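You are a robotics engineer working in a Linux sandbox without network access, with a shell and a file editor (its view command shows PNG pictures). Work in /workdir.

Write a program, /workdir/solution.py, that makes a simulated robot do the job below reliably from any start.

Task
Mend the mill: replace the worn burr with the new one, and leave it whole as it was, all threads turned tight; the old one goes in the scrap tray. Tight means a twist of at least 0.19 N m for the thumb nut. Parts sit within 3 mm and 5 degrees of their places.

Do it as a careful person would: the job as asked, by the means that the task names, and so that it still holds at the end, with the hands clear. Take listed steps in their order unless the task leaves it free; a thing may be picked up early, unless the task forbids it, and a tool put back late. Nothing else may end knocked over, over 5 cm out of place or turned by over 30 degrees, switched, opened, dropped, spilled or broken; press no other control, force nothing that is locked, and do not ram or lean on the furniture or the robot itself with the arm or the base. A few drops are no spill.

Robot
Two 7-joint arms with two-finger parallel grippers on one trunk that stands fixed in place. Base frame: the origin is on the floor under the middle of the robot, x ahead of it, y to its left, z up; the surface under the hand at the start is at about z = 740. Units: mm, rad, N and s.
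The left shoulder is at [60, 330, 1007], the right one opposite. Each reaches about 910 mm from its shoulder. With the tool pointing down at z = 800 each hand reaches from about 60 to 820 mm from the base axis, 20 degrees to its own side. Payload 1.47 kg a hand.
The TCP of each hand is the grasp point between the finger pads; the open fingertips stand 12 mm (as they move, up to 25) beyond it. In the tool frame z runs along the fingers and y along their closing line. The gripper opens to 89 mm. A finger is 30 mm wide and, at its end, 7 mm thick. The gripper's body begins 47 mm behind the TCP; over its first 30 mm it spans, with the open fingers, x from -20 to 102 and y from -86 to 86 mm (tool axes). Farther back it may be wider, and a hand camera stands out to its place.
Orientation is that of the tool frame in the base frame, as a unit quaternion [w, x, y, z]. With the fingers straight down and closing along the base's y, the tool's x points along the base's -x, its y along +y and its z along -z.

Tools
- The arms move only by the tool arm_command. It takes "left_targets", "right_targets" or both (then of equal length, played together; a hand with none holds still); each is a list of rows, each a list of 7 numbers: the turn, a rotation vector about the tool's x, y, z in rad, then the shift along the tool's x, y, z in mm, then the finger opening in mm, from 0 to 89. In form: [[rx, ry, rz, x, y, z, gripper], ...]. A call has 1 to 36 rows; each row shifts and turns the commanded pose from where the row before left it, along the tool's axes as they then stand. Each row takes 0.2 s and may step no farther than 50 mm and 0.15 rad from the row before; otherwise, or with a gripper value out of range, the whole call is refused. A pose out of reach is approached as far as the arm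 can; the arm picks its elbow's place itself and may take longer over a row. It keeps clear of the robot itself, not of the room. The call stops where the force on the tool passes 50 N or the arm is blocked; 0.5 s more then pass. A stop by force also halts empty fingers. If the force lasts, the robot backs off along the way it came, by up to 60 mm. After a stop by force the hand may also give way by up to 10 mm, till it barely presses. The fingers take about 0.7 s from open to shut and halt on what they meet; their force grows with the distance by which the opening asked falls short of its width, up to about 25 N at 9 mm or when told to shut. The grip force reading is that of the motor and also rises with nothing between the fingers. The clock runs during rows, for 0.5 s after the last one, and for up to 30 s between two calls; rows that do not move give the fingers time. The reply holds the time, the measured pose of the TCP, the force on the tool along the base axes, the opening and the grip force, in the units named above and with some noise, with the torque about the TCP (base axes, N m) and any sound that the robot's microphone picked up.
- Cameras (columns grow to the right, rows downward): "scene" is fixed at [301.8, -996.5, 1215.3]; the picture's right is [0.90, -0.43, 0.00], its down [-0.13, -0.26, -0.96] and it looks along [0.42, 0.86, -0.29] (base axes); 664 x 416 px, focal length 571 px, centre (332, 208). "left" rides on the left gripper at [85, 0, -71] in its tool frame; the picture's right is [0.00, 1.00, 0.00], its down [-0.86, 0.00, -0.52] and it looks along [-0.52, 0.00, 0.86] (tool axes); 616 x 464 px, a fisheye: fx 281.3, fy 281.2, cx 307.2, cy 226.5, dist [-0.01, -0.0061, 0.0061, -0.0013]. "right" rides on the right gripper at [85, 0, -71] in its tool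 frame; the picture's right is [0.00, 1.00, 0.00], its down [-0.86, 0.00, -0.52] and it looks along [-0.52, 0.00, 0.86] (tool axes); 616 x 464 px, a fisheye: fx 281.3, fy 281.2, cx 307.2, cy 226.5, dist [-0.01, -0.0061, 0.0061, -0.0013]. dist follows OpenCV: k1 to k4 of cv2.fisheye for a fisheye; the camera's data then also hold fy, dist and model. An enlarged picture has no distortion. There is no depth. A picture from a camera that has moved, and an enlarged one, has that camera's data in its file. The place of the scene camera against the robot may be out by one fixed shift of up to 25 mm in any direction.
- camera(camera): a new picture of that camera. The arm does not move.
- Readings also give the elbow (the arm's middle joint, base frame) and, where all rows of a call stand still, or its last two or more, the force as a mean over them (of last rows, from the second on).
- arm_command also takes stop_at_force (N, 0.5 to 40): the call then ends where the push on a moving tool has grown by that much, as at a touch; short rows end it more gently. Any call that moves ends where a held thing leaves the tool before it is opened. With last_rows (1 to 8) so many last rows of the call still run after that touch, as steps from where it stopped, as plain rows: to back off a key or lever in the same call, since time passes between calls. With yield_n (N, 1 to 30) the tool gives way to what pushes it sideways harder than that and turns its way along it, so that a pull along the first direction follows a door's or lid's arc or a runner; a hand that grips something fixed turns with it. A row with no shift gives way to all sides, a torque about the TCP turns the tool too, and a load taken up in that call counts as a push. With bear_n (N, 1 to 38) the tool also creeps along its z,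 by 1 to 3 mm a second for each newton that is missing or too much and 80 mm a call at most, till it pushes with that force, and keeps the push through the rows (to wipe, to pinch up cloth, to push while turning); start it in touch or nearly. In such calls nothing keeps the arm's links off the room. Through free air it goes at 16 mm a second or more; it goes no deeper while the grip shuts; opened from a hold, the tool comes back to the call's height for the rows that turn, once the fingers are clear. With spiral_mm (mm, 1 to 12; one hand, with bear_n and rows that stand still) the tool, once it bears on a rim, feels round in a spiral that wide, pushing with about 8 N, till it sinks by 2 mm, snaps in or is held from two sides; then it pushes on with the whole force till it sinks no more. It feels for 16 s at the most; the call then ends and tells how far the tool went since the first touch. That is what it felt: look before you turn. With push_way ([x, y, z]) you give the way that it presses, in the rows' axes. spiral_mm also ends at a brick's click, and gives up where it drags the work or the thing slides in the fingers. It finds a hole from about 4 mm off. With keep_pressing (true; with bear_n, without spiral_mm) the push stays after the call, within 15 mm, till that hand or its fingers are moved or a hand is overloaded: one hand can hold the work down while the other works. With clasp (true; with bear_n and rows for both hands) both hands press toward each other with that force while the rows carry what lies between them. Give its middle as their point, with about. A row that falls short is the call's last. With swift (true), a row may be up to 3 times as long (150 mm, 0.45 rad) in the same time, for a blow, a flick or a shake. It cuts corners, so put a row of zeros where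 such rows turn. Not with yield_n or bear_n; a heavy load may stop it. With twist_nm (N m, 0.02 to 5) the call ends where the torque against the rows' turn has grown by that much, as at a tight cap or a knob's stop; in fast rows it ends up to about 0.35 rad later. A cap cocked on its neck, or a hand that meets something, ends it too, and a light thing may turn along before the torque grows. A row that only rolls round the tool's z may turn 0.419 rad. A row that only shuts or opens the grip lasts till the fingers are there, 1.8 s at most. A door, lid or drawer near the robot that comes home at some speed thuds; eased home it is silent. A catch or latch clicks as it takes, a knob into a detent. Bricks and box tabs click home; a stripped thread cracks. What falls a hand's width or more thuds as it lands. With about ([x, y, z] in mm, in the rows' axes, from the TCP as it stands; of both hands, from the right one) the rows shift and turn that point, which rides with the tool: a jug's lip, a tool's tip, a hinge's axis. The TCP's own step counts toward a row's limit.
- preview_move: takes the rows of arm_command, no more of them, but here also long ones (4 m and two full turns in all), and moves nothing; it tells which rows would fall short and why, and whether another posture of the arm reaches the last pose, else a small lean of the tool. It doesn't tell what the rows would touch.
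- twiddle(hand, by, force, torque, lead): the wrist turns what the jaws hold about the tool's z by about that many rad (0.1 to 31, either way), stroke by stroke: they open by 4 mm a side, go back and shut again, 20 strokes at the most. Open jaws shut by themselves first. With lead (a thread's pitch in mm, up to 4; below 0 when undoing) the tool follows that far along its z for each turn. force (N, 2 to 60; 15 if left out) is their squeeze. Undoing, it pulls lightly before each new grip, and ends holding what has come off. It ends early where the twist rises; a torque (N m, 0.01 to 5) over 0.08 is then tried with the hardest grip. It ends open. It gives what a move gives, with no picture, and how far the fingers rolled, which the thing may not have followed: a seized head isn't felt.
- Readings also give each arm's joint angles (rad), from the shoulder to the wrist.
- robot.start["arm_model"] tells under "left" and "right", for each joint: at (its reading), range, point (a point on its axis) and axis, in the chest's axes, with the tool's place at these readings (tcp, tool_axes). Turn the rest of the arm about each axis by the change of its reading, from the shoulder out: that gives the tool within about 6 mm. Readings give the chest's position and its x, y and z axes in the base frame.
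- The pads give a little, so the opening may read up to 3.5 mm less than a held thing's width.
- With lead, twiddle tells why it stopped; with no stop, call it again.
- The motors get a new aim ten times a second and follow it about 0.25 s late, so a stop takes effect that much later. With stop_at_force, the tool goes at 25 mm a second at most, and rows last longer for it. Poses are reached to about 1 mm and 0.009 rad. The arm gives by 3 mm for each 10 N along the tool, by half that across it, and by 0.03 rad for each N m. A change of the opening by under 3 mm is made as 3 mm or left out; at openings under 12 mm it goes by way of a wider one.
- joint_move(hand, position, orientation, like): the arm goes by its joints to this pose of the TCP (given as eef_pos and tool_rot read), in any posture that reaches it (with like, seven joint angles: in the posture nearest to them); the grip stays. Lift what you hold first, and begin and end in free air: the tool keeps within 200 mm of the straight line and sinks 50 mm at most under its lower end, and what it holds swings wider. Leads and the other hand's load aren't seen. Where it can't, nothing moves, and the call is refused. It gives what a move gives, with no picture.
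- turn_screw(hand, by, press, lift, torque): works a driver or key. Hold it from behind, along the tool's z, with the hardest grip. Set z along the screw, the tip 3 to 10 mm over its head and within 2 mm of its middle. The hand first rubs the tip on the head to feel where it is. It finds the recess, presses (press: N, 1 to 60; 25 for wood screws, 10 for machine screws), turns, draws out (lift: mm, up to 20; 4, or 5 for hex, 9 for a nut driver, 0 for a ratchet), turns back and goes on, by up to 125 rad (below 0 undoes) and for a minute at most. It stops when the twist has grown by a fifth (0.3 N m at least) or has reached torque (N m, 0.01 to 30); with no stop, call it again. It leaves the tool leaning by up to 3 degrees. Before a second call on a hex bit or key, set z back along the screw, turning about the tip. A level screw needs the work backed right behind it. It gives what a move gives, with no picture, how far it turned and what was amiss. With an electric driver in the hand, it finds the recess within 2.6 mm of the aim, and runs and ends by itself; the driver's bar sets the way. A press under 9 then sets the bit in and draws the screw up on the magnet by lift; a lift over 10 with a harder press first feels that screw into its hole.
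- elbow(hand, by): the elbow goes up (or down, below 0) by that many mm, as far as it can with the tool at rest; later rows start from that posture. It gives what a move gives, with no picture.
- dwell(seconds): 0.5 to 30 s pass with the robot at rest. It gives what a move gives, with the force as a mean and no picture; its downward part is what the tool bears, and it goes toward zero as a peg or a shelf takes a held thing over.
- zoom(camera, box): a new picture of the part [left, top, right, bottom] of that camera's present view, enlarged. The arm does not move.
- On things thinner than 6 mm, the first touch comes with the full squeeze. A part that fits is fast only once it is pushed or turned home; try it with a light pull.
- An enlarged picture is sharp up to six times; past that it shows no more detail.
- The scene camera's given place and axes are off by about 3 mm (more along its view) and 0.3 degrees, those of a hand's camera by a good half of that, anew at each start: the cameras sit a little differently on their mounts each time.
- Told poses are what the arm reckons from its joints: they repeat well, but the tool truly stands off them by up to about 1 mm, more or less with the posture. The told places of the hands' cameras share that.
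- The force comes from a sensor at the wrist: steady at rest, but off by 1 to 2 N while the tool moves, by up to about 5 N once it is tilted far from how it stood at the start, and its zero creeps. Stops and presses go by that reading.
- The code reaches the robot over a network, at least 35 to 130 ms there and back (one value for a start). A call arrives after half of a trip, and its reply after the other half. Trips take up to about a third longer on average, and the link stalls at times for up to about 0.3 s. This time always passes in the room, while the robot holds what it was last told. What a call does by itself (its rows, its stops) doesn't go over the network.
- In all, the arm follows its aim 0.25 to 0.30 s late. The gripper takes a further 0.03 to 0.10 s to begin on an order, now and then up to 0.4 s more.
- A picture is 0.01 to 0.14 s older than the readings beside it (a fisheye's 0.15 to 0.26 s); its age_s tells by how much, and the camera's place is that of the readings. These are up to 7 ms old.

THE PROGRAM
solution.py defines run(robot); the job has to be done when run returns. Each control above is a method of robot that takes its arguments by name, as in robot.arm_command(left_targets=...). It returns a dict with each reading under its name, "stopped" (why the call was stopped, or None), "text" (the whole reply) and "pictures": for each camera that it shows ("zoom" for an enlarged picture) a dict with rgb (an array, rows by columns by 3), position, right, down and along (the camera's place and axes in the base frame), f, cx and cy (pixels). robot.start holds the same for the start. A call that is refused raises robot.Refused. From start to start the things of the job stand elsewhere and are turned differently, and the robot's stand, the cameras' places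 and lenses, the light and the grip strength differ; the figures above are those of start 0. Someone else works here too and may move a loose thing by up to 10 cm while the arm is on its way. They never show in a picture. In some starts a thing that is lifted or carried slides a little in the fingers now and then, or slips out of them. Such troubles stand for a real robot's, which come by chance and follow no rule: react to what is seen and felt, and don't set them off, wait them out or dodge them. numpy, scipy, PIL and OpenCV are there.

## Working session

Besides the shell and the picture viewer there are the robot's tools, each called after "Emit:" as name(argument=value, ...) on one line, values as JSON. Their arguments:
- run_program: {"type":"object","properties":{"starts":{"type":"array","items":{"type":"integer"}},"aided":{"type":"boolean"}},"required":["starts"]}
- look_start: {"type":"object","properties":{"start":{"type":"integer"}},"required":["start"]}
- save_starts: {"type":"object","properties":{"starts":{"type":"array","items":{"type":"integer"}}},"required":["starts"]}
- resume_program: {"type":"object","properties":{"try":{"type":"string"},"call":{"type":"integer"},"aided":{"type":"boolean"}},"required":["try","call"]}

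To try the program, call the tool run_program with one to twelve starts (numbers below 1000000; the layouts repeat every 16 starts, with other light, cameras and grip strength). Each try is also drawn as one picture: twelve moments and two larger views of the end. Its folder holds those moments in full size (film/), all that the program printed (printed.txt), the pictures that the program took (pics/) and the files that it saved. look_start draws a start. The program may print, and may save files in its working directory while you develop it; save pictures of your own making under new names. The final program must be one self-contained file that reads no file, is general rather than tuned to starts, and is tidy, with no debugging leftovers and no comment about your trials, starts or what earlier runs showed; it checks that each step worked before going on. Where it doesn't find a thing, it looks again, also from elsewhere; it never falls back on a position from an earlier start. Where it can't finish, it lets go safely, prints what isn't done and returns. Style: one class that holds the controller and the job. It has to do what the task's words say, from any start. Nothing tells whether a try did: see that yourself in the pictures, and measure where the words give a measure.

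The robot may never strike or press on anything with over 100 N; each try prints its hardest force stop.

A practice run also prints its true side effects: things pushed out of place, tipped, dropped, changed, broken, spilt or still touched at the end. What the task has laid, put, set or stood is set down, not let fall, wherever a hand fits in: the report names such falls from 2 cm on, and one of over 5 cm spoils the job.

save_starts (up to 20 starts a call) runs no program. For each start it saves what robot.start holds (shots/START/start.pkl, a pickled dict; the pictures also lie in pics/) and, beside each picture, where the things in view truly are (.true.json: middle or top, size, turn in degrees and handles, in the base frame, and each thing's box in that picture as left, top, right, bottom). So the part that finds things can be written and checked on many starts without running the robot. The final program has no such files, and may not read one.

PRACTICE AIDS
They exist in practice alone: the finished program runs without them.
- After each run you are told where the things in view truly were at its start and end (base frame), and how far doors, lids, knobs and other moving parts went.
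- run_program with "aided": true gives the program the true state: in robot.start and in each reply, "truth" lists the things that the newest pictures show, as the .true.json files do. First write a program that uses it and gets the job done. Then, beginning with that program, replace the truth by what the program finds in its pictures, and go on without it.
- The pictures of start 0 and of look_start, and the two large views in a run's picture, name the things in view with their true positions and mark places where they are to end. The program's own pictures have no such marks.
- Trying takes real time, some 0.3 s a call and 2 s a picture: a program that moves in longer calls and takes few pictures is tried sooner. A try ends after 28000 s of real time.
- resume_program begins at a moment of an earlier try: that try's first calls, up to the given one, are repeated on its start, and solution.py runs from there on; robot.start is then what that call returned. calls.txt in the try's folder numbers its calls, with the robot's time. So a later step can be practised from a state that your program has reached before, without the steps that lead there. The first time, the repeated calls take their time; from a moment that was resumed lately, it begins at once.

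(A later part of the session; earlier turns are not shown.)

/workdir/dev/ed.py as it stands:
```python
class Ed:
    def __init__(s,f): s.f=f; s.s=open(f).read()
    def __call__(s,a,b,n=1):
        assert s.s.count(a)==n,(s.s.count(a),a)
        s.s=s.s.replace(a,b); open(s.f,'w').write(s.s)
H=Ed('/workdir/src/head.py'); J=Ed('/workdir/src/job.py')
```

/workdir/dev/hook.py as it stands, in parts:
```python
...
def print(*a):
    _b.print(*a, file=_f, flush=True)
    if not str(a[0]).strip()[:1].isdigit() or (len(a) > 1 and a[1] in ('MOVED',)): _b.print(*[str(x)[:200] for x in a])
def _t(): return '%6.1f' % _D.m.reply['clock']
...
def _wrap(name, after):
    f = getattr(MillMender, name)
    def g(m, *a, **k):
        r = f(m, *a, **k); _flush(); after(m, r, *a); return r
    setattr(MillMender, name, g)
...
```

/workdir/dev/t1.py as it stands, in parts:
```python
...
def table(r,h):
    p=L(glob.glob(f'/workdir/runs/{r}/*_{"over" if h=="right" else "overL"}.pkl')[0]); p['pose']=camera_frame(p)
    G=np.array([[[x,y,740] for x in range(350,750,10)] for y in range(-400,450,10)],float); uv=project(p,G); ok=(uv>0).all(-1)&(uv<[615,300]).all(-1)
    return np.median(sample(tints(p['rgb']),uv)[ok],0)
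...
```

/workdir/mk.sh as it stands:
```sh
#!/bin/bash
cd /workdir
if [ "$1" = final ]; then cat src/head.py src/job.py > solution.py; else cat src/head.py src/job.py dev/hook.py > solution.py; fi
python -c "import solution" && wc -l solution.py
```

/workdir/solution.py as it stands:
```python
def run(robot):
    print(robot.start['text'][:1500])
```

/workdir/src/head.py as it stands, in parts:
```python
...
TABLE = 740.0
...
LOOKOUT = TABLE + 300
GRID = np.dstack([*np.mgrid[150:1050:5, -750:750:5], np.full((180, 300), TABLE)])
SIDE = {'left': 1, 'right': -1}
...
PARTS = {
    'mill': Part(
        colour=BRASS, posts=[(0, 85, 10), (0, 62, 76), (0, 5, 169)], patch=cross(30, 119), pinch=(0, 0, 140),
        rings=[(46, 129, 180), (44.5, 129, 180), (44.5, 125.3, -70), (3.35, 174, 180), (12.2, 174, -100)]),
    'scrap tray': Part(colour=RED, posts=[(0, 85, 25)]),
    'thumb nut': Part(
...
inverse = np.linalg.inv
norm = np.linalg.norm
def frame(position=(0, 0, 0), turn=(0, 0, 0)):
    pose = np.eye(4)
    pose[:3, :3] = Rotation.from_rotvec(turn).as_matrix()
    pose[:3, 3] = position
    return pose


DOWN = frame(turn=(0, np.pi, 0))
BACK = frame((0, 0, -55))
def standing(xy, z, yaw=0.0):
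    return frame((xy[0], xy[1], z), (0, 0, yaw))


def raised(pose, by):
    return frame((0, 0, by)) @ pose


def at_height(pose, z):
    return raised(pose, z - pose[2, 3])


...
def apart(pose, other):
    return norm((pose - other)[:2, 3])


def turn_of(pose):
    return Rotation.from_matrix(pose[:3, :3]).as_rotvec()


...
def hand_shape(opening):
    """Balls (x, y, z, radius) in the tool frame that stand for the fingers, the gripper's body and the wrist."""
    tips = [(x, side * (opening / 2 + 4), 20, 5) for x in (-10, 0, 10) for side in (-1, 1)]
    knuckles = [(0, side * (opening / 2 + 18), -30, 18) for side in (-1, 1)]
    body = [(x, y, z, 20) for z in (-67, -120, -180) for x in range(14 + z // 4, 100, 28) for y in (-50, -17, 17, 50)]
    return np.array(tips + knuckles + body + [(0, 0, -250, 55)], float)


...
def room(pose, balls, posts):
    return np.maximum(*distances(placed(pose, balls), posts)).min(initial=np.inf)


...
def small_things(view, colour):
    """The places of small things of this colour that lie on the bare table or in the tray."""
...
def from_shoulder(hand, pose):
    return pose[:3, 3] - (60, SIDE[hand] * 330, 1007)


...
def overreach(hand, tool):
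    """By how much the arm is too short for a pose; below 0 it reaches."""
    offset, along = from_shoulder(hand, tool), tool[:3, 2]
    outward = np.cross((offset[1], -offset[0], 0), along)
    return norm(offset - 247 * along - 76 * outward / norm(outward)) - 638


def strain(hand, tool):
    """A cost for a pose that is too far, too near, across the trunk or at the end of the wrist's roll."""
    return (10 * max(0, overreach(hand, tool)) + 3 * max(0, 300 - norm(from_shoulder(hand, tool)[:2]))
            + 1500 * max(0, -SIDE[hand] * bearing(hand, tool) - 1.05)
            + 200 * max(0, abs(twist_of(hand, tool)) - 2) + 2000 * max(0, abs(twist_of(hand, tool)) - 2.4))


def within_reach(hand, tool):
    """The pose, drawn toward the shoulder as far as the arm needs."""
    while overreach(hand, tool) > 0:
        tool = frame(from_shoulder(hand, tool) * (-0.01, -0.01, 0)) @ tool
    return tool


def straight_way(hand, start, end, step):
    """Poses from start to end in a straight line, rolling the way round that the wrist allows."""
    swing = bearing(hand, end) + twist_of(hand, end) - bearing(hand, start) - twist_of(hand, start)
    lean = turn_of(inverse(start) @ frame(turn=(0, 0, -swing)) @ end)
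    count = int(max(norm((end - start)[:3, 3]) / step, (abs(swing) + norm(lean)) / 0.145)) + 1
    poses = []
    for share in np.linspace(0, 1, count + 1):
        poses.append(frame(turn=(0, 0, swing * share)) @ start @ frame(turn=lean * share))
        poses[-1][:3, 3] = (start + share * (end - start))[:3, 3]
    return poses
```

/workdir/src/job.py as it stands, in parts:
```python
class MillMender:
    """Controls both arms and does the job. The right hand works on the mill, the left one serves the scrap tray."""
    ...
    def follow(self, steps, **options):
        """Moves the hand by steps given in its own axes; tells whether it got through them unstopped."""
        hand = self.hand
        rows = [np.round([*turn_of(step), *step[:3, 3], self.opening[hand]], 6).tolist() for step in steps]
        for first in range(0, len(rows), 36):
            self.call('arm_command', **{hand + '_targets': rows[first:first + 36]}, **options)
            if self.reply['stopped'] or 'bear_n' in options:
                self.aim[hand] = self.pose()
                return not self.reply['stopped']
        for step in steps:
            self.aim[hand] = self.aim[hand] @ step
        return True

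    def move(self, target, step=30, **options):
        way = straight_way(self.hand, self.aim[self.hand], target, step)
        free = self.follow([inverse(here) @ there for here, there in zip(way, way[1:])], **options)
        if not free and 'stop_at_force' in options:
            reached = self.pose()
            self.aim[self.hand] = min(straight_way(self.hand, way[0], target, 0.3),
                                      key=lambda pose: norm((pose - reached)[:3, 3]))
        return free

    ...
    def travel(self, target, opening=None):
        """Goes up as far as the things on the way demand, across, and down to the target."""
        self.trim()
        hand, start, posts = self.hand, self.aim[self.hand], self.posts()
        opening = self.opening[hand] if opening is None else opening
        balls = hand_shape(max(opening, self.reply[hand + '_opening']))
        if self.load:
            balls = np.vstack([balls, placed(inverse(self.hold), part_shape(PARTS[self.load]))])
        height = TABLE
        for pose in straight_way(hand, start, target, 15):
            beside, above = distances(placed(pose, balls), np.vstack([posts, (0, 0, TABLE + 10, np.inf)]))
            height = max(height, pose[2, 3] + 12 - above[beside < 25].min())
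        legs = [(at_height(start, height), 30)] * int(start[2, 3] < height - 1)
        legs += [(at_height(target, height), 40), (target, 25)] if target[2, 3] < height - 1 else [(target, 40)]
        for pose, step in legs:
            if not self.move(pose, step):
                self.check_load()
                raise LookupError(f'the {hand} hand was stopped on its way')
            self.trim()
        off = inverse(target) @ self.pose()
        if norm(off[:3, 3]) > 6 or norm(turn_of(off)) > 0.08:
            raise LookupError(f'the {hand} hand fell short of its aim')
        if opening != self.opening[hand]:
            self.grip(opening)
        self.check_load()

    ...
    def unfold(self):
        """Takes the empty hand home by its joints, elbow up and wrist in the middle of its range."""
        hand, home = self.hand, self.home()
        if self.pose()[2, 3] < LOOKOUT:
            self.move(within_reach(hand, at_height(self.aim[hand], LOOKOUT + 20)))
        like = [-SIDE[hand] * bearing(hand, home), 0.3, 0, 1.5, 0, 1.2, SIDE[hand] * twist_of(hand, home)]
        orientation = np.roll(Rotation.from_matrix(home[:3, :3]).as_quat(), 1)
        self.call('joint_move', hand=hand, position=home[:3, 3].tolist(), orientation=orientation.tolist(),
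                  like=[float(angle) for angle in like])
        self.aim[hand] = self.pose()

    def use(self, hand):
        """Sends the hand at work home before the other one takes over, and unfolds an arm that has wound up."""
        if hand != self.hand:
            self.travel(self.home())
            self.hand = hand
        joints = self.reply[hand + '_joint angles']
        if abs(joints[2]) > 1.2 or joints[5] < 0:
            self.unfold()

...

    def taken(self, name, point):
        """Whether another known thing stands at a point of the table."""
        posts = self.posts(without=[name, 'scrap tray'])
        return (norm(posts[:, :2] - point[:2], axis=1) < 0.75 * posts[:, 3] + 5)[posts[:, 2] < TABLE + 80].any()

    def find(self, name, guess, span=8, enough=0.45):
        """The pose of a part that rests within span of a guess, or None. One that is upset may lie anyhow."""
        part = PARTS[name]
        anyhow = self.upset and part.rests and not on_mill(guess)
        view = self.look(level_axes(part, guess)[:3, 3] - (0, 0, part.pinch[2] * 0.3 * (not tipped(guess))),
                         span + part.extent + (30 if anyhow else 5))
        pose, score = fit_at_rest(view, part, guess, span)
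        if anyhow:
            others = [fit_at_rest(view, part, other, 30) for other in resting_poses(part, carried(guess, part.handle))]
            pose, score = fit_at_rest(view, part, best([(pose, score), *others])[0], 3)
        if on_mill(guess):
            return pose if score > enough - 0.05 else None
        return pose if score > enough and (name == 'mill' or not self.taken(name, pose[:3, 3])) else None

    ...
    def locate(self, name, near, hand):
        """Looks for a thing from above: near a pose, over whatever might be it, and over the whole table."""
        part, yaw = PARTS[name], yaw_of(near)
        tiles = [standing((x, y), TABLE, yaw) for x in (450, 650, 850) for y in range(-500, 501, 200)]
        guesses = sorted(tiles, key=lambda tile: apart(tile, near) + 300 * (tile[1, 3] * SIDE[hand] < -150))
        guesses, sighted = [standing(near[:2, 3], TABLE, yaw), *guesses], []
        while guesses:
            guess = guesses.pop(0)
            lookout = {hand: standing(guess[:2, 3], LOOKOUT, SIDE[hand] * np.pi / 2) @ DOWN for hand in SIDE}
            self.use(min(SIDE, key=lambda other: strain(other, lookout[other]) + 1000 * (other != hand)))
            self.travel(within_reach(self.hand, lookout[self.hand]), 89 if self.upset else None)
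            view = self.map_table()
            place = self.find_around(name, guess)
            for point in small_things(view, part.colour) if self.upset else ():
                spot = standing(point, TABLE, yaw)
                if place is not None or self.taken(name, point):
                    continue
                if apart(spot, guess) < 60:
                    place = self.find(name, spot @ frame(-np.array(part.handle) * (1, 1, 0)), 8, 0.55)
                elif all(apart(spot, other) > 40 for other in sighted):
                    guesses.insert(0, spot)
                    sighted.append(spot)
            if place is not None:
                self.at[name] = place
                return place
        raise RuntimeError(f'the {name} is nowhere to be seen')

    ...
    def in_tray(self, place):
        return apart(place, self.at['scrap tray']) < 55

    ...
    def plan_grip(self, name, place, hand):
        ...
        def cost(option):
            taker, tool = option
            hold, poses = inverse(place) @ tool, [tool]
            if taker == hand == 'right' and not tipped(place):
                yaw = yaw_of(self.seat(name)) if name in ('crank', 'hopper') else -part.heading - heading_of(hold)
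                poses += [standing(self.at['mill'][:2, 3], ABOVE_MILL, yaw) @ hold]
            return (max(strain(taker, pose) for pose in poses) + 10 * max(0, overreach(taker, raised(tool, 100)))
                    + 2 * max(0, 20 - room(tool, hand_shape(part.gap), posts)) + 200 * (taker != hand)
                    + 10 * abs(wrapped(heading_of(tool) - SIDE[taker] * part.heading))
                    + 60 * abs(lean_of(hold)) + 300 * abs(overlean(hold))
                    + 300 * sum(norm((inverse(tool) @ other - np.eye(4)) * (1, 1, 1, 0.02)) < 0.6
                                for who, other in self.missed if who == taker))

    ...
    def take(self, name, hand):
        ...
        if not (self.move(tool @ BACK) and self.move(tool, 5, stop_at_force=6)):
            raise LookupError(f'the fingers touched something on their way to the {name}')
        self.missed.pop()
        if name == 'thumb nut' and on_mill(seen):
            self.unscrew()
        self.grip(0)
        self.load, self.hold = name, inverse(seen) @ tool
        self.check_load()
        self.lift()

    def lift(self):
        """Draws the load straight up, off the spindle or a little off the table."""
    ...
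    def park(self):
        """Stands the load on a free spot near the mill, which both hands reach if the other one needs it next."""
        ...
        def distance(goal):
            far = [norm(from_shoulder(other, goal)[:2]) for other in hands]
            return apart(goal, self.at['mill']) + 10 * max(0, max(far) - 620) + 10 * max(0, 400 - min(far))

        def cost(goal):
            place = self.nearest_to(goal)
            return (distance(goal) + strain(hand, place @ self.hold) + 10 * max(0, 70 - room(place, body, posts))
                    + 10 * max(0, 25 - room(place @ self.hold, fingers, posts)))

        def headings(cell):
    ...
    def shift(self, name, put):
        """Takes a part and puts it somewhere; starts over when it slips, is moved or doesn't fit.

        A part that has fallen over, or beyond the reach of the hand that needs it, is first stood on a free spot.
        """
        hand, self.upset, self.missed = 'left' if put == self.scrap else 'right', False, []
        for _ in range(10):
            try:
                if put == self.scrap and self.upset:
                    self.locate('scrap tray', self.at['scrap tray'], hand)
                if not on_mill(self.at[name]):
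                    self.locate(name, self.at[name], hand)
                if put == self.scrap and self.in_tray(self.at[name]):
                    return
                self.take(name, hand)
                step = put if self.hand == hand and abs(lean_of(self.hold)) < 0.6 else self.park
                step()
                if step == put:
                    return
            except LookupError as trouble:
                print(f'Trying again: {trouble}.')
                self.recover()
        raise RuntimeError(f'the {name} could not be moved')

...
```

```bash
cd /workdir/dev && cat > /tmp/e1.py <<'E'
from ed import *
H('''def within_reach(hand, tool):
    """The pose, drawn toward the shoulder as far as the arm needs."""
    while overreach(hand, tool) > 0:
        tool = frame(from_shoulder(hand, tool) * (-0.01, -0.01, 0)) @ tool
    return tool
''','''def within_reach(hand, tool, stretch=0):
    """The pose, drawn toward the shoulder as far as the arm needs."""
    while (excess := overreach(hand, tool) - stretch) > 0:
        tool = frame(from_shoulder(hand, tool) * (-1, -1, 0) * (excess + 0.1) / 1500) @ tool
    return tool
''')
H('''    """Poses from start to end in a straight line, rolling the way round that the wrist allows."""''',
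  '''    """Poses from start to end, rolling the way round that the wrist allows, and bent only to keep within reach."""''')
H('''    poses = []
    for share in np.linspace(0, 1, count + 1):
        poses.append(frame(turn=(0, 0, swing * share)) @ start @ frame(turn=lean * share))
        poses[-1][:3, 3] = (start + share * (end - start))[:3, 3]
    return poses''','''    poses = [start]
    for share in np.linspace(0, 1, count + 1)[1:]:
        pose = frame(turn=(0, 0, swing * share)) @ start @ frame(turn=lean * share)
        pose[:3, 3] = (start + share * (end - start))[:3, 3]
        poses.append(within_reach(hand, pose, 5))
    return poses''')
J('''            if self.reply['stopped'] or 'bear_n' in options:
                self.aim[hand] = self.pose()
                return not self.reply['stopped']
''','''            if self.reply['stopped'] or 'out of reach' in self.reply['text'] or 'bear_n' in options:
                self.aim[hand] = self.pose()
                return False
''')
J('''        if not free and 'stop_at_force' in options:
''','''        if self.reply['stopped'] and 'stop_at_force' in options:
''')
J('''        legs = [(at_height(start, height), 30)] * int(start[2, 3] < height - 1)
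        legs += [(at_height(target, height), 40), (target, 25)] if target[2, 3] < height - 1 else [(target, 40)]
        for pose, step in legs:
            if not self.move(pose, step):
''','''        legs = [(at_height(target, max(height, target[2, 3])), {})]
        if start[2, 3] < height - 1:
            legs.insert(0, (at_height(start, height), {}))
        if target[2, 3] < height:
            legs.append((target, dict(step=5, stop_at_force=8)))
        for pose, options in legs:
            if not self.move(pose, **options):
''')
J('''            self.move(within_reach(hand, at_height(self.aim[hand], LOOKOUT + 20)))''','''            self.move(at_height(self.aim[hand], LOOKOUT + 20))''')
J('''"""Takes the empty hand home by its joints''','''"""Takes the hand home by its joints''')
J('''        if abs(joints[2]) > 1.2 or joints[5] < 0:''','''        if abs(joints[2]) > 1.2 or joints[3] < 0.42 or joints[5] < 0:''')
J('''                    self.lift()
                    self.park()''','''                    self.lift()
                    self.use(self.hand)
                    self.park()''')
J('''            return (max(strain(taker, pose) for pose in poses) + 10 * max(0, overreach(taker, raised(tool, 100)))
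                    + 2 * max(0, 20 - room(tool, hand_shape(part.gap), posts)) + 200 * (taker != hand)
''','''            clear = min(room(pose, fingers, posts) for pose in (tool, tool @ BACK))
            return (max(strain(taker, pose) for pose in poses) + 10 * max(0, overreach(taker, raised(tool, 100)))
                    + 2 * max(0, 20 - clear) + 100 * max(0, 4 - clear) + 200 * (taker != hand)
''')
J('''        part = PARTS[name]
        posts = self.posts(without=list(PARTS) if''','''        part, fingers = PARTS[name], hand_shape(PARTS[name].gap)
        posts = self.posts(without=list(PARTS) if''')
J('''            return (distance(goal) + strain(hand, place @ self.hold) + 10 * max(0, 70 - room(place, body, posts))
                    + 10 * max(0, 25 - room(place @ self.hold, fingers, posts)))''','''            return (distance(goal) + strain(hand, place @ self.hold)
                    + 10 * max(0, (130 if leaning else 70) - room(place, body, posts))
                    + 30 * max(0, 25 - room(place @ self.hold, fingers, posts)))''')
J('''        for _ in range(10):
            try:''','''        for _ in range(15):
            try:''')
J('''            for point in small_things(view, part.colour) if self.upset else ():
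                spot = standing(point, TABLE, yaw)
                if place is not None or self.taken(name, point):
                    continue
                if apart(spot, guess) < 60:
                    place = self.find(name, spot @ frame(-np.array(part.handle) * (1, 1, 0)), 8, 0.55)
                elif all(apart(spot, other) > 40 for other in sighted):
                    guesses.insert(0, spot)
                    sighted.append(spot)
''','''            spots = [standing(point, TABLE, yaw) for point in small_things(view, part.colour) if self.upset]
            for spot in sorted(spots, key=lambda spot: -apart(spot, near)):
                if place is not None or not self.could_lie(name, spot):
                    continue
                if apart(spot, guess) < 60:
                    place = self.find(name, spot @ frame(-np.array(part.handle) * (1, 1, 0)), 8, 0.55)
                elif all(apart(spot, other) > 40 for other in sighted):
                    guesses.insert(0, spot)
                    sighted.append(spot)
''')
J('''    def taken(self, name, point):
        """Whether another known thing stands at a point of the table."""
        posts = self.posts(without=[name, 'scrap tray'])
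        return (norm(posts[:, :2] - point[:2], axis=1) < 0.75 * posts[:, 3] + 5)[posts[:, 2] < TABLE + 80].any()
''','''    def could_lie(self, name, place):
        """Whether a place is in the tray or on the open table, within reach and not taken by another thing."""
        posts, xy = self.posts(without=[name, 'scrap tray']), place[:2, 3]
        taken = (norm(posts[:, :2] - xy, axis=1) < 0.75 * posts[:, 3] + 5) & (posts[:, 2] < TABLE + 80)
        open_table = (self.bare & (norm(GRID[..., :2] - xy, axis=-1) < 50)).sum() > 50
        reached = min(norm(from_shoulder(hand, place)[:2]) for hand in SIDE) < 880
        return reached and not taken.any() and (open_table or self.in_tray(place))
''')
J('''(name == 'mill' or not self.taken(name, pose[:3, 3]))''','''(name == 'mill' or self.could_lie(name, pose))''')
E
python /tmp/e1.py 2>&1 || PYTHONPATH=. python /tmp/e1.py; cat >> hook.py <<'E'
_wrap('could_lie', lambda m, r, n, p: (lambda k: (not r or k < 150) and print(_t(), '   could_lie', n, p[:2, 3], r, k))((m.bare & (norm(GRID[..., :2] - p[:2, 3], axis=-1) < 50)).sum()))
E
cd .. && ./mk.sh
```

```text
Traceback (most recent call last):
  File "/tmp/e1.py", line 1, in <module>
    from ed import *
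ModuleNotFoundError: No module named 'ed'
1223 solution.py
```

Emit:
run_program(starts=[18,25,30,32,33,34,35,36,37,38,39,40], aided=true)

```text
start 18: the program ran to its end; ended at 577 s after 331 calls; force stops 0; side effects: none; picture: runs/027_start18/film.png
truly, at the start (base frame, mm): new burr middle [736.0, -70.0, 763.0], turned -176.0 degrees; brass hopper middle [630.0, -10.0, 839.0], turned -90.0 degrees; mill crank middle [630.0, -53.0, 902.0], turned -90.0 degrees; thumb nut middle [630.0, -10.0, 905.0], turned -90.0 degrees; worn burr middle [630.0, -10.0, 828.0], turned -90.0 degrees; scrap top [476.0, 399.0, 744.0], turned -76.0 degrees; scrap tray middle [476.0, 399.0, 752.0], turned -76.0 degrees
truly, at the end (base frame, mm): new burr middle [630.0, -10.0, 828.0], turned -175.0 degrees; brass hopper middle [630.0, -11.0, 839.0], turned -89.0 degrees; mill crank middle [630.0, -53.0, 902.0], turned -91.0 degrees; thumb nut middle [630.0, -10.0, 905.0], turned -72.0 degrees; worn burr middle [477.0, 398.0, 767.0], turned -96.0 degrees; scrap top [476.0, 399.0, 744.0], turned -76.0 degrees; scrap tray middle [476.0, 399.0, 752.0], turned -76.0 degrees
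Trying again: the hopper is not in the fingers.
Trying again: the worn burr is not in the fingers.
The mill is mended.

start 25: the program ran to its end; ended at 545 s after 319 calls; force stops 0; side effects: none; picture: runs/027_start25/film.png
truly, at the start (base frame, mm): new burr middle [821.0, -169.0, 763.0], turned -142.0 degrees; brass hopper middle [680.0, -160.0, 839.0], turned -90.0 degrees; mill crank middle [680.0, -203.0, 902.0], turned -90.0 degrees; thumb nut middle [680.0, -160.0, 905.0], turned -90.0 degrees; worn burr middle [680.0, -160.0, 828.0], turned -90.0 degrees; scrap top [522.0, 212.0, 744.0], turned -84.0 degrees; scrap tray middle [522.0, 212.0, 752.0], turned -84.0 degrees
truly, at the end (base frame, mm): new burr middle [680.0, -160.0, 828.0], turned -90.0 degrees; brass hopper middle [680.0, -161.0, 839.0], turned -89.0 degrees; mill crank middle [680.0, -203.0, 902.0], turned -91.0 degrees; thumb nut middle [680.0, -160.0, 905.0], turned -21.0 degrees; worn burr middle [522.0, 210.0, 767.0], turned -90.0 degrees; scrap top [522.0, 212.0, 744.0], turned -84.0 degrees; scrap tray middle [522.0, 212.0, 752.0], turned -84.0 degrees; leaflet middle [889.0, -519.0, 873.0], turned -79.0 degrees
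The mill is mended.

start 30: the program ran to its end; ended at 539 s after 306 calls; force stops 0; side effects: none; picture: runs/027_start30/film.png
truly, at the start (base frame, mm): new burr middle [641.0, -121.0, 763.0], turned 180.0 degrees; brass hopper middle [630.0, 40.0, 839.0], turned -90.0 degrees; mill crank middle [630.0, -3.0, 902.0], turned -90.0 degrees; thumb nut middle [630.0, 40.0, 905.0], turned -90.0 degrees; worn burr middle [630.0, 40.0, 828.0], turned -90.0 degrees; scrap top [485.0, 496.0, 744.0], turned -73.0 degrees; scrap tray middle [485.0, 496.0, 752.0], turned -73.0 degrees
truly, at the end (base frame, mm): new burr middle [630.0, 40.0, 828.0], turned 179.0 degrees; brass hopper middle [630.0, 40.0, 839.0], turned -89.0 degrees; mill crank middle [630.0, -3.0, 902.0], turned -91.0 degrees; thumb nut middle [630.0, 40.0, 905.0], turned -82.0 degrees; worn burr middle [490.0, 484.0, 767.0], turned -90.0 degrees; scrap top [485.0, 496.0, 744.0], turned -73.0 degrees; scrap tray middle [485.0, 496.0, 752.0], turned -73.0 degrees
The mill is mended.

start 32: the program ran to its end; ended at 518 s after 305 calls; force stops 0; side effects: none; picture: runs/027_start32/film.png
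truly, at the start (base frame, mm): new burr middle [655.0, -271.0, 763.0], turned -21.0 degrees; brass hopper middle [680.0, -110.0, 839.0], turned -90.0 degrees; mill crank middle [680.0, -153.0, 902.0], turned -90.0 degrees; thumb nut middle [680.0, -110.0, 905.0], turned -90.0 degrees; worn burr middle [680.0, -110.0, 828.0], turned -90.0 degrees; scrap top [583.0, 268.0, 744.0], turned -121.0 degrees
truly, at the end (base frame, mm): new burr middle [680.0, -111.0, 828.0], turned -19.0 degrees; brass hopper middle [681.0, -110.0, 839.0], turned -91.0 degrees; mill crank middle [679.0, -153.0, 902.0], turned -91.0 degrees; thumb nut middle [680.0, -110.0, 905.0], turned -30.0 degrees; worn burr middle [585.0, 267.0, 767.0], turned -90.0 degrees; scrap top [583.0, 268.0, 744.0], turned -121.0 degrees; scrap tray middle [583.0, 268.0, 752.0], turned -121.0 degrees
The mill is mended.

start 33: the program ran to its end; ended at 537 s after 310 calls; force stops 0; side effects: none; picture: runs/027_start33/film.png
truly, at the start (base frame, mm): new burr middle [709.0, -311.0, 763.0], turned 55.0 degrees; brass hopper middle [630.0, -110.0, 839.0], turned -90.0 degrees; mill crank middle [630.0, -153.0, 902.0], turned -90.0 degrees; thumb nut middle [630.0, -110.0, 905.0], turned -90.0 degrees; worn burr middle [630.0, -110.0, 828.0], turned -90.0 degrees; scrap top [536.0, 254.0, 744.0], turned -85.0 degrees
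truly, at the end (base frame, mm): new burr middle [630.0, -110.0, 828.0], turned 125.0 degrees; brass hopper middle [631.0, -109.0, 839.0], turned -91.0 degrees; mill crank middle [629.0, -153.0, 902.0], turned -91.0 degrees; thumb nut middle [630.0, -110.0, 905.0], turned -31.0 degrees; worn burr middle [538.0, 255.0, 767.0], turned -91.0 degrees; scrap top [536.0, 254.0, 744.0], turned -85.0 degrees; scrap tray middle [536.0, 254.0, 752.0], turned -85.0 degrees
The mill is mended.

start 34: the program ran to its end; ended at 543 s after 310 calls; force stops 0; side effects: none; picture: runs/027_start34/film.png
truly, at the start (base frame, mm): new burr middle [736.0, -70.0, 763.0], turned -176.0 degrees; brass hopper middle [630.0, -10.0, 839.0], turned -90.0 degrees; mill crank middle [630.0, -53.0, 902.0], turned -90.0 degrees; thumb nut middle [630.0, -10.0, 905.0], turned -90.0 degrees; worn burr middle [630.0, -10.0, 828.0], turned -90.0 degrees; scrap top [476.0, 398.0, 744.0], turned -76.0 degrees
truly, at the end (base frame, mm): new burr middle [630.0, -10.0, 828.0], turned -175.0 degrees; brass hopper middle [629.0, -10.0, 839.0], turned -91.0 degrees; mill crank middle [630.0, -53.0, 902.0], turned -91.0 degrees; thumb nut middle [630.0, -10.0, 905.0], turned 123.0 degrees; worn burr middle [479.0, 395.0, 767.0], turned -90.0 degrees; scrap top [467.0, 432.0, 744.0], turned -75.0 degrees; scrap tray middle [467.0, 432.0, 752.0], turned -75.0 degrees
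 288.1 MOVED scrap [476.0, 398.0, 744.0] -> [467. 432. 744.] -75.0 None
 288.1 MOVED scrap tray [476.0, 398.0, 752.0] -> [467. 432. 752.] -75.0 0
The mill is mended.

start 35: the program ran to its end; ended at 575 s after 330 calls; force stops 0; side effects: none; picture: runs/027_start35/film.png
truly, at the start (base frame, mm): new burr middle [534.0, -170.0, 763.0], turned 54.0 degrees; brass hopper middle [630.0, -60.0, 839.0], turned -90.0 degrees; mill crank middle [630.0, -103.0, 902.0], turned -90.0 degrees; thumb nut middle [630.0, -60.0, 905.0], turned -90.0 degrees; worn burr middle [630.0, -60.0, 828.0], turned -90.0 degrees; scrap top [622.0, 381.0, 744.0], turned -87.0 degrees
truly, at the end (base frame, mm): new burr middle [630.0, -60.0, 828.0], turned 53.0 degrees; brass hopper middle [631.0, -59.0, 839.0], turned -93.0 degrees; mill crank middle [630.0, -103.0, 902.0], turned -90.0 degrees; thumb nut middle [630.0, -60.0, 905.0], turned -25.0 degrees; worn burr middle [620.0, 373.0, 767.0], turned -90.0 degrees; scrap top [622.0, 381.0, 744.0], turned -87.0 degrees; scrap tray middle [622.0, 381.0, 752.0], turned -87.0 degrees; leaflet middle [865.0, -378.0, 873.0], turned -97.0 degrees
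Trying again: the thumb nut is not in the fingers.
 127.0 MOVED thumb nut [476.0, -2.0, 760.0] -> [476.  -2. 748.] -22.0 0
 343.4 MOVED new burr [534.0, -170.0, 763.0] -> [ 470. -168.  763.] 50.0 0
Trying again: the new burr is not in the fingers.
The mill is mended.

start 36: the program ran to its end; ended at 473 s after 257 calls; force stops 0; side effects: ml crank is still touched; picture: runs/027_start36/film.png
truly, at the start (base frame, mm): new burr middle [667.0, -224.0, 763.0], turned 15.0 degrees; brass hopper middle [630.0, -10.0, 839.0], turned -90.0 degrees; mill crank middle [630.0, -53.0, 902.0], turned -90.0 degrees; thumb nut middle [630.0, -10.0, 905.0], turned -90.0 degrees; worn burr middle [630.0, -10.0, 828.0], turned -90.0 degrees; scrap top [562.0, 375.0, 744.0], turned -68.0 degrees
truly, at the end (base frame, mm): new burr middle [630.0, -11.0, 828.0], turned 17.0 degrees; brass hopper middle [630.0, -9.0, 839.0], turned -93.0 degrees; mill crank middle [438.0, -199.0, 1061.0], turned -158.0 degrees; thumb nut middle [474.0, 51.0, 748.0], turned -75.0 degrees; worn burr middle [561.0, 367.0, 767.0], turned -91.0 degrees; scrap top [562.0, 375.0, 744.0], turned -68.0 degrees; scrap tray middle [562.0, 375.0, 752.0], turned -68.0 degrees
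Trying again: the crank is not in the fingers.
Trying again: something is in the way under the crank.
Stopped: it found no way there; nothing moved. Not done: fit the crank, fit the thumb nut.
Not home: it found no way there; nothing moved.

start 37: the program ran to its end; ended at 522 s after 308 calls; force stops 0; side effects: none; picture: runs/027_start37/film.png
truly, at the start (base frame, mm): new burr middle [749.0, -268.0, 763.0], turned 0.0 degrees; brass hopper middle [630.0, -60.0, 839.0], turned -90.0 degrees; mill crank middle [630.0, -103.0, 902.0], turned -90.0 degrees; thumb nut middle [630.0, -60.0, 905.0], turned -90.0 degrees; worn burr middle [630.0, -60.0, 828.0], turned -90.0 degrees; scrap top [596.0, 276.0, 744.0], turned -113.0 degrees
truly, at the end (base frame, mm): new burr middle [630.0, -60.0, 828.0], turned 1.0 degrees; brass hopper middle [631.0, -59.0, 839.0], turned -93.0 degrees; mill crank middle [629.0, -103.0, 902.0], turned -91.0 degrees; thumb nut middle [630.0, -60.0, 905.0], turned -57.0 degrees; worn burr middle [598.0, 276.0, 767.0], turned -90.0 degrees; scrap top [596.0, 276.0, 744.0], turned -113.0 degrees; scrap tray middle [596.0, 276.0, 752.0], turned -113.0 degrees
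The mill is mended.

start 38: the program ran to its end; ended at 534 s after 320 calls; force stops 0; side effects: none; picture: runs/027_start38/film.png
truly, at the start (base frame, mm): new burr middle [443.0, -148.0, 763.0], turned -129.0 degrees; brass hopper middle [630.0, -60.0, 839.0], turned -90.0 degrees; mill crank middle [630.0, -103.0, 902.0], turned -90.0 degrees; thumb nut middle [630.0, -60.0, 905.0], turned -90.0 degrees; worn burr middle [630.0, -60.0, 828.0], turned -90.0 degrees; scrap top [628.0, 373.0, 744.0], turned -125.0 degrees
truly, at the end (base frame, mm): new burr middle [630.0, -60.0, 828.0], turned -127.0 degrees; brass hopper middle [629.0, -59.0, 839.0], turned -92.0 degrees; mill crank middle [630.0, -103.0, 902.0], turned -91.0 degrees; thumb nut middle [630.0, -60.0, 905.0], turned -64.0 degrees; worn burr middle [624.0, 370.0, 767.0], turned -90.0 degrees; scrap top [628.0, 373.0, 744.0], turned -125.0 degrees; scrap tray middle [628.0, 373.0, 752.0], turned -125.0 degrees; leaflet middle [827.0, -311.0, 873.0], turned -84.0 degrees
The mill is mended.

start 39: the program ran to its end; ended at 542 s after 301 calls; force stops 0; side effects: none; picture: runs/027_start39/film.png
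truly, at the start (base frame, mm): new burr middle [607.0, -302.0, 763.0], turned -10.0 degrees; brass hopper middle [630.0, -110.0, 839.0], turned -90.0 degrees; mill crank middle [630.0, -153.0, 902.0], turned -90.0 degrees; thumb nut middle [630.0, -110.0, 905.0], turned -90.0 degrees; worn burr middle [630.0, -110.0, 828.0], turned -90.0 degrees; scrap top [619.0, 211.0, 744.0], turned -101.0 degrees
truly, at the end (base frame, mm): new burr middle [630.0, -110.0, 828.0], turned -11.0 degrees; brass hopper middle [629.0, -109.0, 839.0], turned -93.0 degrees; mill crank middle [630.0, -153.0, 902.0], turned -91.0 degrees; thumb nut middle [630.0, -110.0, 905.0], turned -24.0 degrees; worn burr middle [613.0, 213.0, 767.0], turned -91.0 degrees; scrap top [619.0, 211.0, 744.0], turned -101.0 degrees; scrap tray middle [619.0, 211.0, 752.0], turned -101.0 degrees; leaflet middle [833.0, -307.0, 873.0], turned -85.0 degrees
The mill is mended.

start 40: the program ran to its end; ended at 539 s after 302 calls; force stops 0; side effects: none; picture: runs/027_start40/film.png
truly, at the start (base frame, mm): new burr middle [591.0, -83.0, 763.0], turned 66.0 degrees; brass hopper middle [630.0, 40.0, 839.0], turned -90.0 degrees; mill crank middle [630.0, -3.0, 902.0], turned -90.0 degrees; thumb nut middle [630.0, 40.0, 905.0], turned -90.0 degrees; worn burr middle [630.0, 40.0, 828.0], turned -90.0 degrees; scrap top [431.0, 402.0, 744.0], turned -85.0 degrees
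truly, at the end (base frame, mm): new burr middle [630.0, 40.0, 828.0], turned 65.0 degrees; brass hopper middle [630.0, 40.0, 839.0], turned -88.0 degrees; mill crank middle [630.0, -3.0, 902.0], turned -90.0 degrees; thumb nut middle [630.0, 40.0, 905.0], turned -78.0 degrees; worn burr middle [434.0, 396.0, 767.0], turned -90.0 degrees; scrap top [431.0, 402.0, 744.0], turned -85.0 degrees; scrap tray middle [431.0, 402.0, 752.0], turned -85.0 degrees; leaflet middle [856.0, -214.0, 873.0], turned -76.0 degrees
The mill is mended.
```

```bash
cd /workdir; sed -n '/Trying again: the crank is not in/,$p' runs/027_start36/log.txt | cut -c1-250 | head -40; echo; grep -B8 -A12 "Trying again: the hopper" runs/027_start18/log.txt | cut -c1-250; echo; grep -B5 -A8 "MOVED scrap tray" runs/027_start34/log.txt | cut -c1-250; grep -h could_lie runs/027*/log.txt | cut -c1-100 | head -40
```

```text
Trying again: the crank is not in the fingers.
 418.9    41 find_around crank span 130 score 0.52 at [462.2 -77.3 740. ] tilt 0 d [  4.1 -13.1   0. ] [ 0.   0.  34.5] cerr [-10.3  -3.6   6. ] tilt 78
 418.9    42 find crank span 3 score 0.78 at [457.8 -85.1 750.1] tilt 79 d [ 0.  0. -0.] [ 0. -0.  0.] cerr [ 0.3 -1.3  0.8] tilt 78 alt 0:0.49 80:0.78
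 418.9 PLAN crank right heading -146 lean 15 twist 0.21 rel 94
 437.6    43 find crank span 3 score 0.75 at [458.5 -85.2 752. ] tilt 83 d [ 0.1 -0.1  0.1] [-0.3 -0.1  0. ] cerr [ 1.4 -1.   1.4] tilt 78 alt 0:0.47 80:0.75
 437.6 PLAN crank right heading -145 lean 15 twist 0.22 rel 98
 455.4 TOOK crank r p [ 526.  -143.   785.1] ln 15 tw 0.22 F [ 0.1  0.2 -1.6] T 0.0 o 23.6 q [ 0.2  0.3  0.1  2.3  0.1  0.2 -0.3]
 463.3 SLID crank [ -8.8 -43.   15.4] [ -9.3 -43.6  14.7] tilt 31 [439.0, -200.0, 786.0] r p [ 395.2 -207.1  801.2] ln 62 tw -1.57 F [-1.5 -0.1 -1. ] T 0.19 o 23.6 q [ 2.3  1.5 -1.3  2.4  0.5  1.   1.6]
 464.4    44 inspect_hold crank span 9 score 0.79 at [ 475.1 -174.9  771.7] tilt 33 d [-0.2  0.2 -0.1] [ 3.  -0.1  0.2] cerr [-0.5  0.4  1.9] tilt 31
 467.6 TEXT right hand out of reach, approached as far as the arm can: row 5 (row 5: the arm would meet the robot's body; short by 4.0 mm and 0.0 rad)
 467.6 LOWER crank [ 475. -175.  740.] left 12.8 NOSTOP r p [ 395.5 -206.8  788.2] ln 62 tw -1.57 F [-1.7 -0.3 -1.2] T 0.23 o 23.6 q [ 2.2  1.5 -1.3  2.3  0.6  1.   1.6]  cerr [ -4.3   9.9 -14. ] tilt 32
Trying again: something is in the way under the crank.
Stopped: it found no way there; nothing moved. Not done: fit the crank, fit the thumb nut.
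Not home: it found no way there; nothing moved.
 473.1 END calls 198 {'new burr': ([630.0, -11.0, 828.0], 17.0, 0), 'brass hopper': ([630.0, -9.0, 839.0], -93.0, 0), 'mill crank': ([438.0, -199.0, 1061.0], -158.0, 31), 'thumb nut': ([474.0, 51.0, 748.0], -75.0, 0), 'worn burr': ([561.0, 367.0, 767

 155.4 TOOK crank r p [630.3 -10.7 949.4] ln 0 tw 1.06 F [ 0.   0.2 -0.8] T -0.02 o 24.1 q [ 0.3  0.7  0.3  1.1 -0.2  1.3 -1. ]
 167.5    15 inspect_hold crank span 9 score 0.81 at [450.   -0.4 764.8] tilt 3 d [-0.  -0.2  0.6] [-0.   3.3 -0.3] err [ 0.  -0.4  5.8] yaw -90.0 tilt 4
 171.1 LOWER crank [450.   0. 740.] left 0.1 stop r p [451.    2.1 765.9] ln -3 tw 0.88 F [0.  0.1 0.1] T 0.0 o 24.1 q [ 0.4  0.5  0.3  2.  -0.3  0.7 -0.6]  err [-1. -2.  0.] yaw -90.0 tilt 0
 174.9    16 find crank span 8 score 0.82 at [451.2   2.6 740. ] tilt 0 d [-2.6  1.2  0. ] [ 0.   0.  -0.5] err [0.2 0.6 0. ] yaw -90.0 tilt 0
 174.9 PLAN hopper right heading -170 lean -0 twist -0.27 rel -0
 183.8    17 find hopper span 8 score 0.84 at [630.4 -10.9 809. ] tilt 0 d [0.1 0.2 0. ] [ 0.  0. -0.] err [ 0.4 -0.9  0. ] yaw -90.0 tilt 0
 183.8 PLAN hopper right heading -170 lean -0 twist -0.27 rel -0
 191.4 STOP stopped in row 9 (right hand): the held thing left the tool; the commanded pose is now the measured one r p [638.9 -54.9 911.7] ln 0 tw -0.27 F [-0.2  0.  -0.1] T -0.02 o 0.0 q [ 0.   0.6  0.3  1.5  0.6  1.1 -0.2]
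Trying again: the hopper is not in the fingers.
 195.5 PLAN hopper right heading -170 lean -0 twist -0.27 rel -0
 198.6    18 find hopper span 8 score 0.86 at [630.1 -12.5 809. ] tilt 0 d [ 1.9 -1.4  0. ] [ 0.  0. -0.] err [ 0.1 -0.5  0. ] yaw -90.0 tilt 0
 198.6 PLAN hopper right heading -170 lean -0 twist -0.27 rel -0
 209.2 TOOK hopper r p [638.2 -57.8 982.1] ln 0 tw -0.27 F [-0.2 -0.1 -3.2] T -0.03 o 7.3 q [ 0.   0.5  0.3  1.4  0.6  1.2 -0.1]
 221.0    19 inspect_hold hopper span 8 score 0.86 at [ 551.1 -203.1  765.2] tilt 1 d [2.3 0.3 0.2] [-0.1 -0.7 -0. ] err [ 0.1 -1.1  1.2] yaw -90.0 tilt 1
 224.6 LOWER hopper [ 550. -200.  740.] left 1.1 stop r p [ 558.2 -243.5  800.8] ln 0 tw 0.01 F [-0.3  0.  -3.1] T -0.03 o 7.3 q [-0.2  0.5  0.2  2.   0.7  1.  -0.7]  err [0. 0. 0.] yaw -90.0 tilt 0
 228.3    20 find hopper span 8 score 0.87 at [ 550.8 -200.8  740. ] tilt 0 d [0.8 0.8 0. ] [ 0.  0. -0.] err [ 0.8 -0.8  0. ] yaw -90.0 tilt 0
 228.3 PLAN worn burr right heading -90 lean -0 twist 1.06 rel -0
 237.7    21 find worn burr span 0 score 0.55 at [630.3 -10.7 806. ] tilt 0 d [-0.1  0.1  1. ] [ 0.  0. -0.] err [ 0.3 -0.7  1. ] yaw -90.0 tilt 0
 237.7 PLAN worn burr right heading -90 lean -0 twist 1.06 rel -0
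 248.5 TOOK worn burr r p [630.1 -10.5 982.6] ln -0 tw 1.06 F [ 0.2  0.2 -2.2] T -0.02 o 20.6 q [ 0.3  0.7  0.3  1.  -0.2  1.5 -1. ]
 260.6    22 inspect_hold worn burr span 9 score 0.81 at [375.8  74.9 763.9] tilt 1 d [-0.2 -0.6 -0.1] [-0.   0.9 -0. ] err [-0.2 -0.1 -0.1] yaw -90.0 tilt 0

 267.8 PLAN worn burr left heading 90 lean -0 twist -0.76 rel -0
 275.5 TOOK worn burr l p [374.4  -0.5 814.7] ln -0 tw -0.76 F [-0.1 -0.3 -2.2] T 0.0 o 20.8 q [ 0.3  0.2  0.5  2.3 -0.2  0.7 -0.6]
 280.9    tray (array([474.9, 390.6, 744. ]), ' err [-1.1 -7.4  0. ] yaw -76.0 tilt None')
 282.9    26 inspect_hold worn burr span 9 score 0.85 at [480.  394.3 805.3] tilt 1 d [2.1 0.6 1.5] [ 0.  -1.2 -0. ] err [ 1.  -0.7  1.3] yaw -90.0 tilt 0
 288.1 MOVED scrap [476.0, 398.0, 744.0] -> [467. 432. 744.] -75.0 None
 288.1 MOVED scrap tray [476.0, 398.0, 752.0] -> [467. 432. 752.] -75.0 0
 288.1 LOWER worn burr [479.  396.6 744. ] left 0.8 stop l p [478.7 397.3 803.3] ln -1 tw -1.73 F [-0.2  0.  -2. ] T 0.0 o 20.8 q [-0.1  0.1 -0.   2.4 -0.   0.6 -1.7]  err [ 1.   1.6 -3. ] yaw -90.0 tilt 1
 292.1    27 find worn burr span 8 score 0.73 at [479.6 395.8 744. ] tilt 0 d [0.8 0.6 0. ] [ 0.  0. -0.] err [0.6 0.8 0. ] yaw -90.0 tilt 0
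 292.1    could_lie worn burr [479.6 395.8] True 0
 292.1    tray (array([470.6, 421.4, 744. ]), ' err [  3.6 -10.6   0. ] yaw -75.0 tilt None')
 299.4    28 find_around new burr span 130 score 0.75 at [736.6 -69.4 740. ] tilt 0 d [-0.5 -1.4 -0. ] [0. 0. 0.] err [ 0.6  0.6 -0. ] yaw -176.0 tilt 0
 299.4    29 find new burr span 8 score 0.66 at [737.6 -69.9 740. ] tilt 0 d [ 0.5  1.  -0. ] [0. 0. 0.] err [ 1.6  0.1 -0. ] yaw -176.0 tilt 0
 299.4    could_lie new burr [737.6 -69.9] True 139
 299.4 PLAN new burr right heading -90 lean 20 twist 1.21 rel 20
  44.9    could_lie new burr [737.5 -70.7] True 135
 343.4    could_lie worn burr [476.5 397.6] True 0
 354.1    could_lie new burr [737.4 -70.9] True 149
 360.6    could_lie new burr [736.4 -70.7] True 145
  51.2    could_lie new burr [ 821.3 -170.4] True 119
 298.7    could_lie worn burr [519.2 210.2] True 0
 297.2    could_lie worn burr [491.1 482.4] True 0
 289.4    could_lie worn burr [585.2 266.4] True 0
  45.5    could_lie new burr [ 709.1 -313. ] True 148
 293.2    could_lie worn burr [538. 249.] True 0
  44.0    could_lie new burr [738.  -69.9] True 127
 292.1    could_lie worn burr [479.6 395.8] True 0
 299.4    could_lie new burr [737.6 -69.9] True 139
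 306.1    could_lie new burr [736.9 -69.7] True 137
 327.8    could_lie worn burr [619.  371.4] True 0
 299.2    could_lie worn burr [561.4 368. ] True 0
 284.5    could_lie worn burr [599.1 274.5] True 0
 305.9    could_lie worn burr [623.1 370. ] True 0
 305.2    could_lie worn burr [612.9 211.1] True 0
  47.4    could_lie new burr [590.6 -81.9] True 128
 303.2    could_lie worn burr [433.7 391.8] True 0
```

```bash
cd /workdir && awk '$2>450' runs/027_start36/calls.txt | tr '\n' ';'; cat src/head.py src/job.py > solution.py; cat >> solution.py <<'E'

def run(robot):
    import time
    m = MillMender(dict_start(robot))
    for xy, h in (((395, -207), -160), ((500, -207), -75), ((500, -250), 100), ((600, -250), 100), ((450, 100), 138), ((1000, 0), 0)):
        goal = standing(xy, 770, np.radians(h)) @ DOWN @ frame(turn=(0, np.radians(62), 0))
        way = straight_way('right', m.aim['right'], raised(goal, 100), 40) + [raised(goal, 50), goal]
        steps = [inverse(a) @ b for a, b in zip(way, way[1:])]
        rows = [np.round([*turn_of(s), *s[:3, 3], 0], 6).tolist() for s in steps]
        r = robot.preview_move(right_targets=rows[:36])
        print(xy, h, len(rows), {k: v for k, v in r.items() if k != 'text' and not k.startswith(('left', 'right_', 'chest'))}, r['text'][:700])
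        s = inverse(m.aim['right']) @ goal
        r = robot.preview_move(right_targets=[[*turn_of(s), *s[:3, 3], 0]])
        print('  one row:', r['text'][:700])

def dict_start(robot):
    robot.start['pictures'] = {h: robot.camera(camera=h)['pictures'][h] for h in SIDE}
    return robot
E
```

```text
244 452.7 s arm_command;245 454.0 s arm_command;246 455.4 s arm_command;247 458.5 s arm_command;248 463.3 s arm_command;249 464.4 s dwell;250 464.6 s zoom;251 465.9 s arm_command;252 467.6 s arm_command;253 469.1 s arm_command;254 471.6 s arm_command;255 473.1 s arm_command;
```

Emit:
resume_program(try="027_start36", call=246)

```text
start 36: the program ran to its end; ended at 457 s after 14 calls; force stops 0; side effects: ml crank is still touched; picture: runs/028_start36/film.png
truly, at the start (base frame, mm): new burr middle [667.0, -224.0, 763.0], turned 15.0 degrees; brass hopper middle [630.0, -10.0, 839.0], turned -90.0 degrees; mill crank middle [630.0, -53.0, 902.0], turned -90.0 degrees; thumb nut middle [630.0, -10.0, 905.0], turned -90.0 degrees; worn burr middle [630.0, -10.0, 828.0], turned -90.0 degrees; scrap top [562.0, 375.0, 744.0], turned -68.0 degrees
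truly, at the end (base frame, mm): brass hopper middle [630.0, -9.0, 839.0], turned -93.0 degrees; mill crank middle [498.0, -110.0, 768.0], turned -56.0 degrees; thumb nut middle [474.0, 51.0, 748.0], turned -75.0 degrees; worn burr middle [561.0, 367.0, 767.0], turned -91.0 degrees; scrap top [562.0, 375.0, 744.0], turned -68.0 degrees; scrap tray middle [562.0, 375.0, 752.0], turned -68.0 degrees; leaflet middle [873.0, -258.0, 873.0], turned -96.0 degrees
(395, -207) -160 10 {'stopped': None, 'right hand would fall short': 'row 9, 10 (row 9: joint 5 at its end (1 is at the shoulder); short by 11.0 mm and 0.0 rad; another posture of the arm reaches the last pose)', 'pictures': {}} right hand would fall short: row 9, 10 (row 9: joint 5 at its end (1 is at the shoulder); short by 11.0 mm and 0.0 rad; another posture of the arm reaches the last pose)
  one row: right hand would fall short: row 1 (row 1: joint 6 at its end (1 is at the shoulder); short by 6.0 mm and 0.035 rad; another posture of the arm reaches the last pose)
(500, -207) -75 17 {'stopped': None, 'every row is in reach': '', 'pictures': {}} every row is in reach
  one row: every row is in reach
(500, -250) 100 22 {'stopped': None, 'every row is in reach': '', 'pictures': {}} every row is in reach
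  one row: every row is in reach
(600, -250) 100 22 {'stopped': None, 'every row is in reach': '', 'pictures': {}} every row is in reach
  one row: every row is in reach
(450, 100) 138 17 {'stopped': None, 'every row is in reach': '', 'pictures': {}} every row is in reach
  one row: every row is in reach
(1000, 0) 0 26 {'stopped': None, 'right hand would fall short': 'row 25, 26 (row 25: the arm is stretched; short by 523.0 mm and 0.0 rad; no clear posture reaches the last pose from here)', 'pictures': {}} right hand would fall short: row 25, 26 (row 25: the arm is stretched; short by 523.0 mm and 0.0 rad; no clear posture reaches the last pose from here)
  one row: right hand would fall short: row 1 (row 1: the arm is stretched; short by 301.0 mm and 1.588 rad; no clear posture reaches the last pose from here)
```

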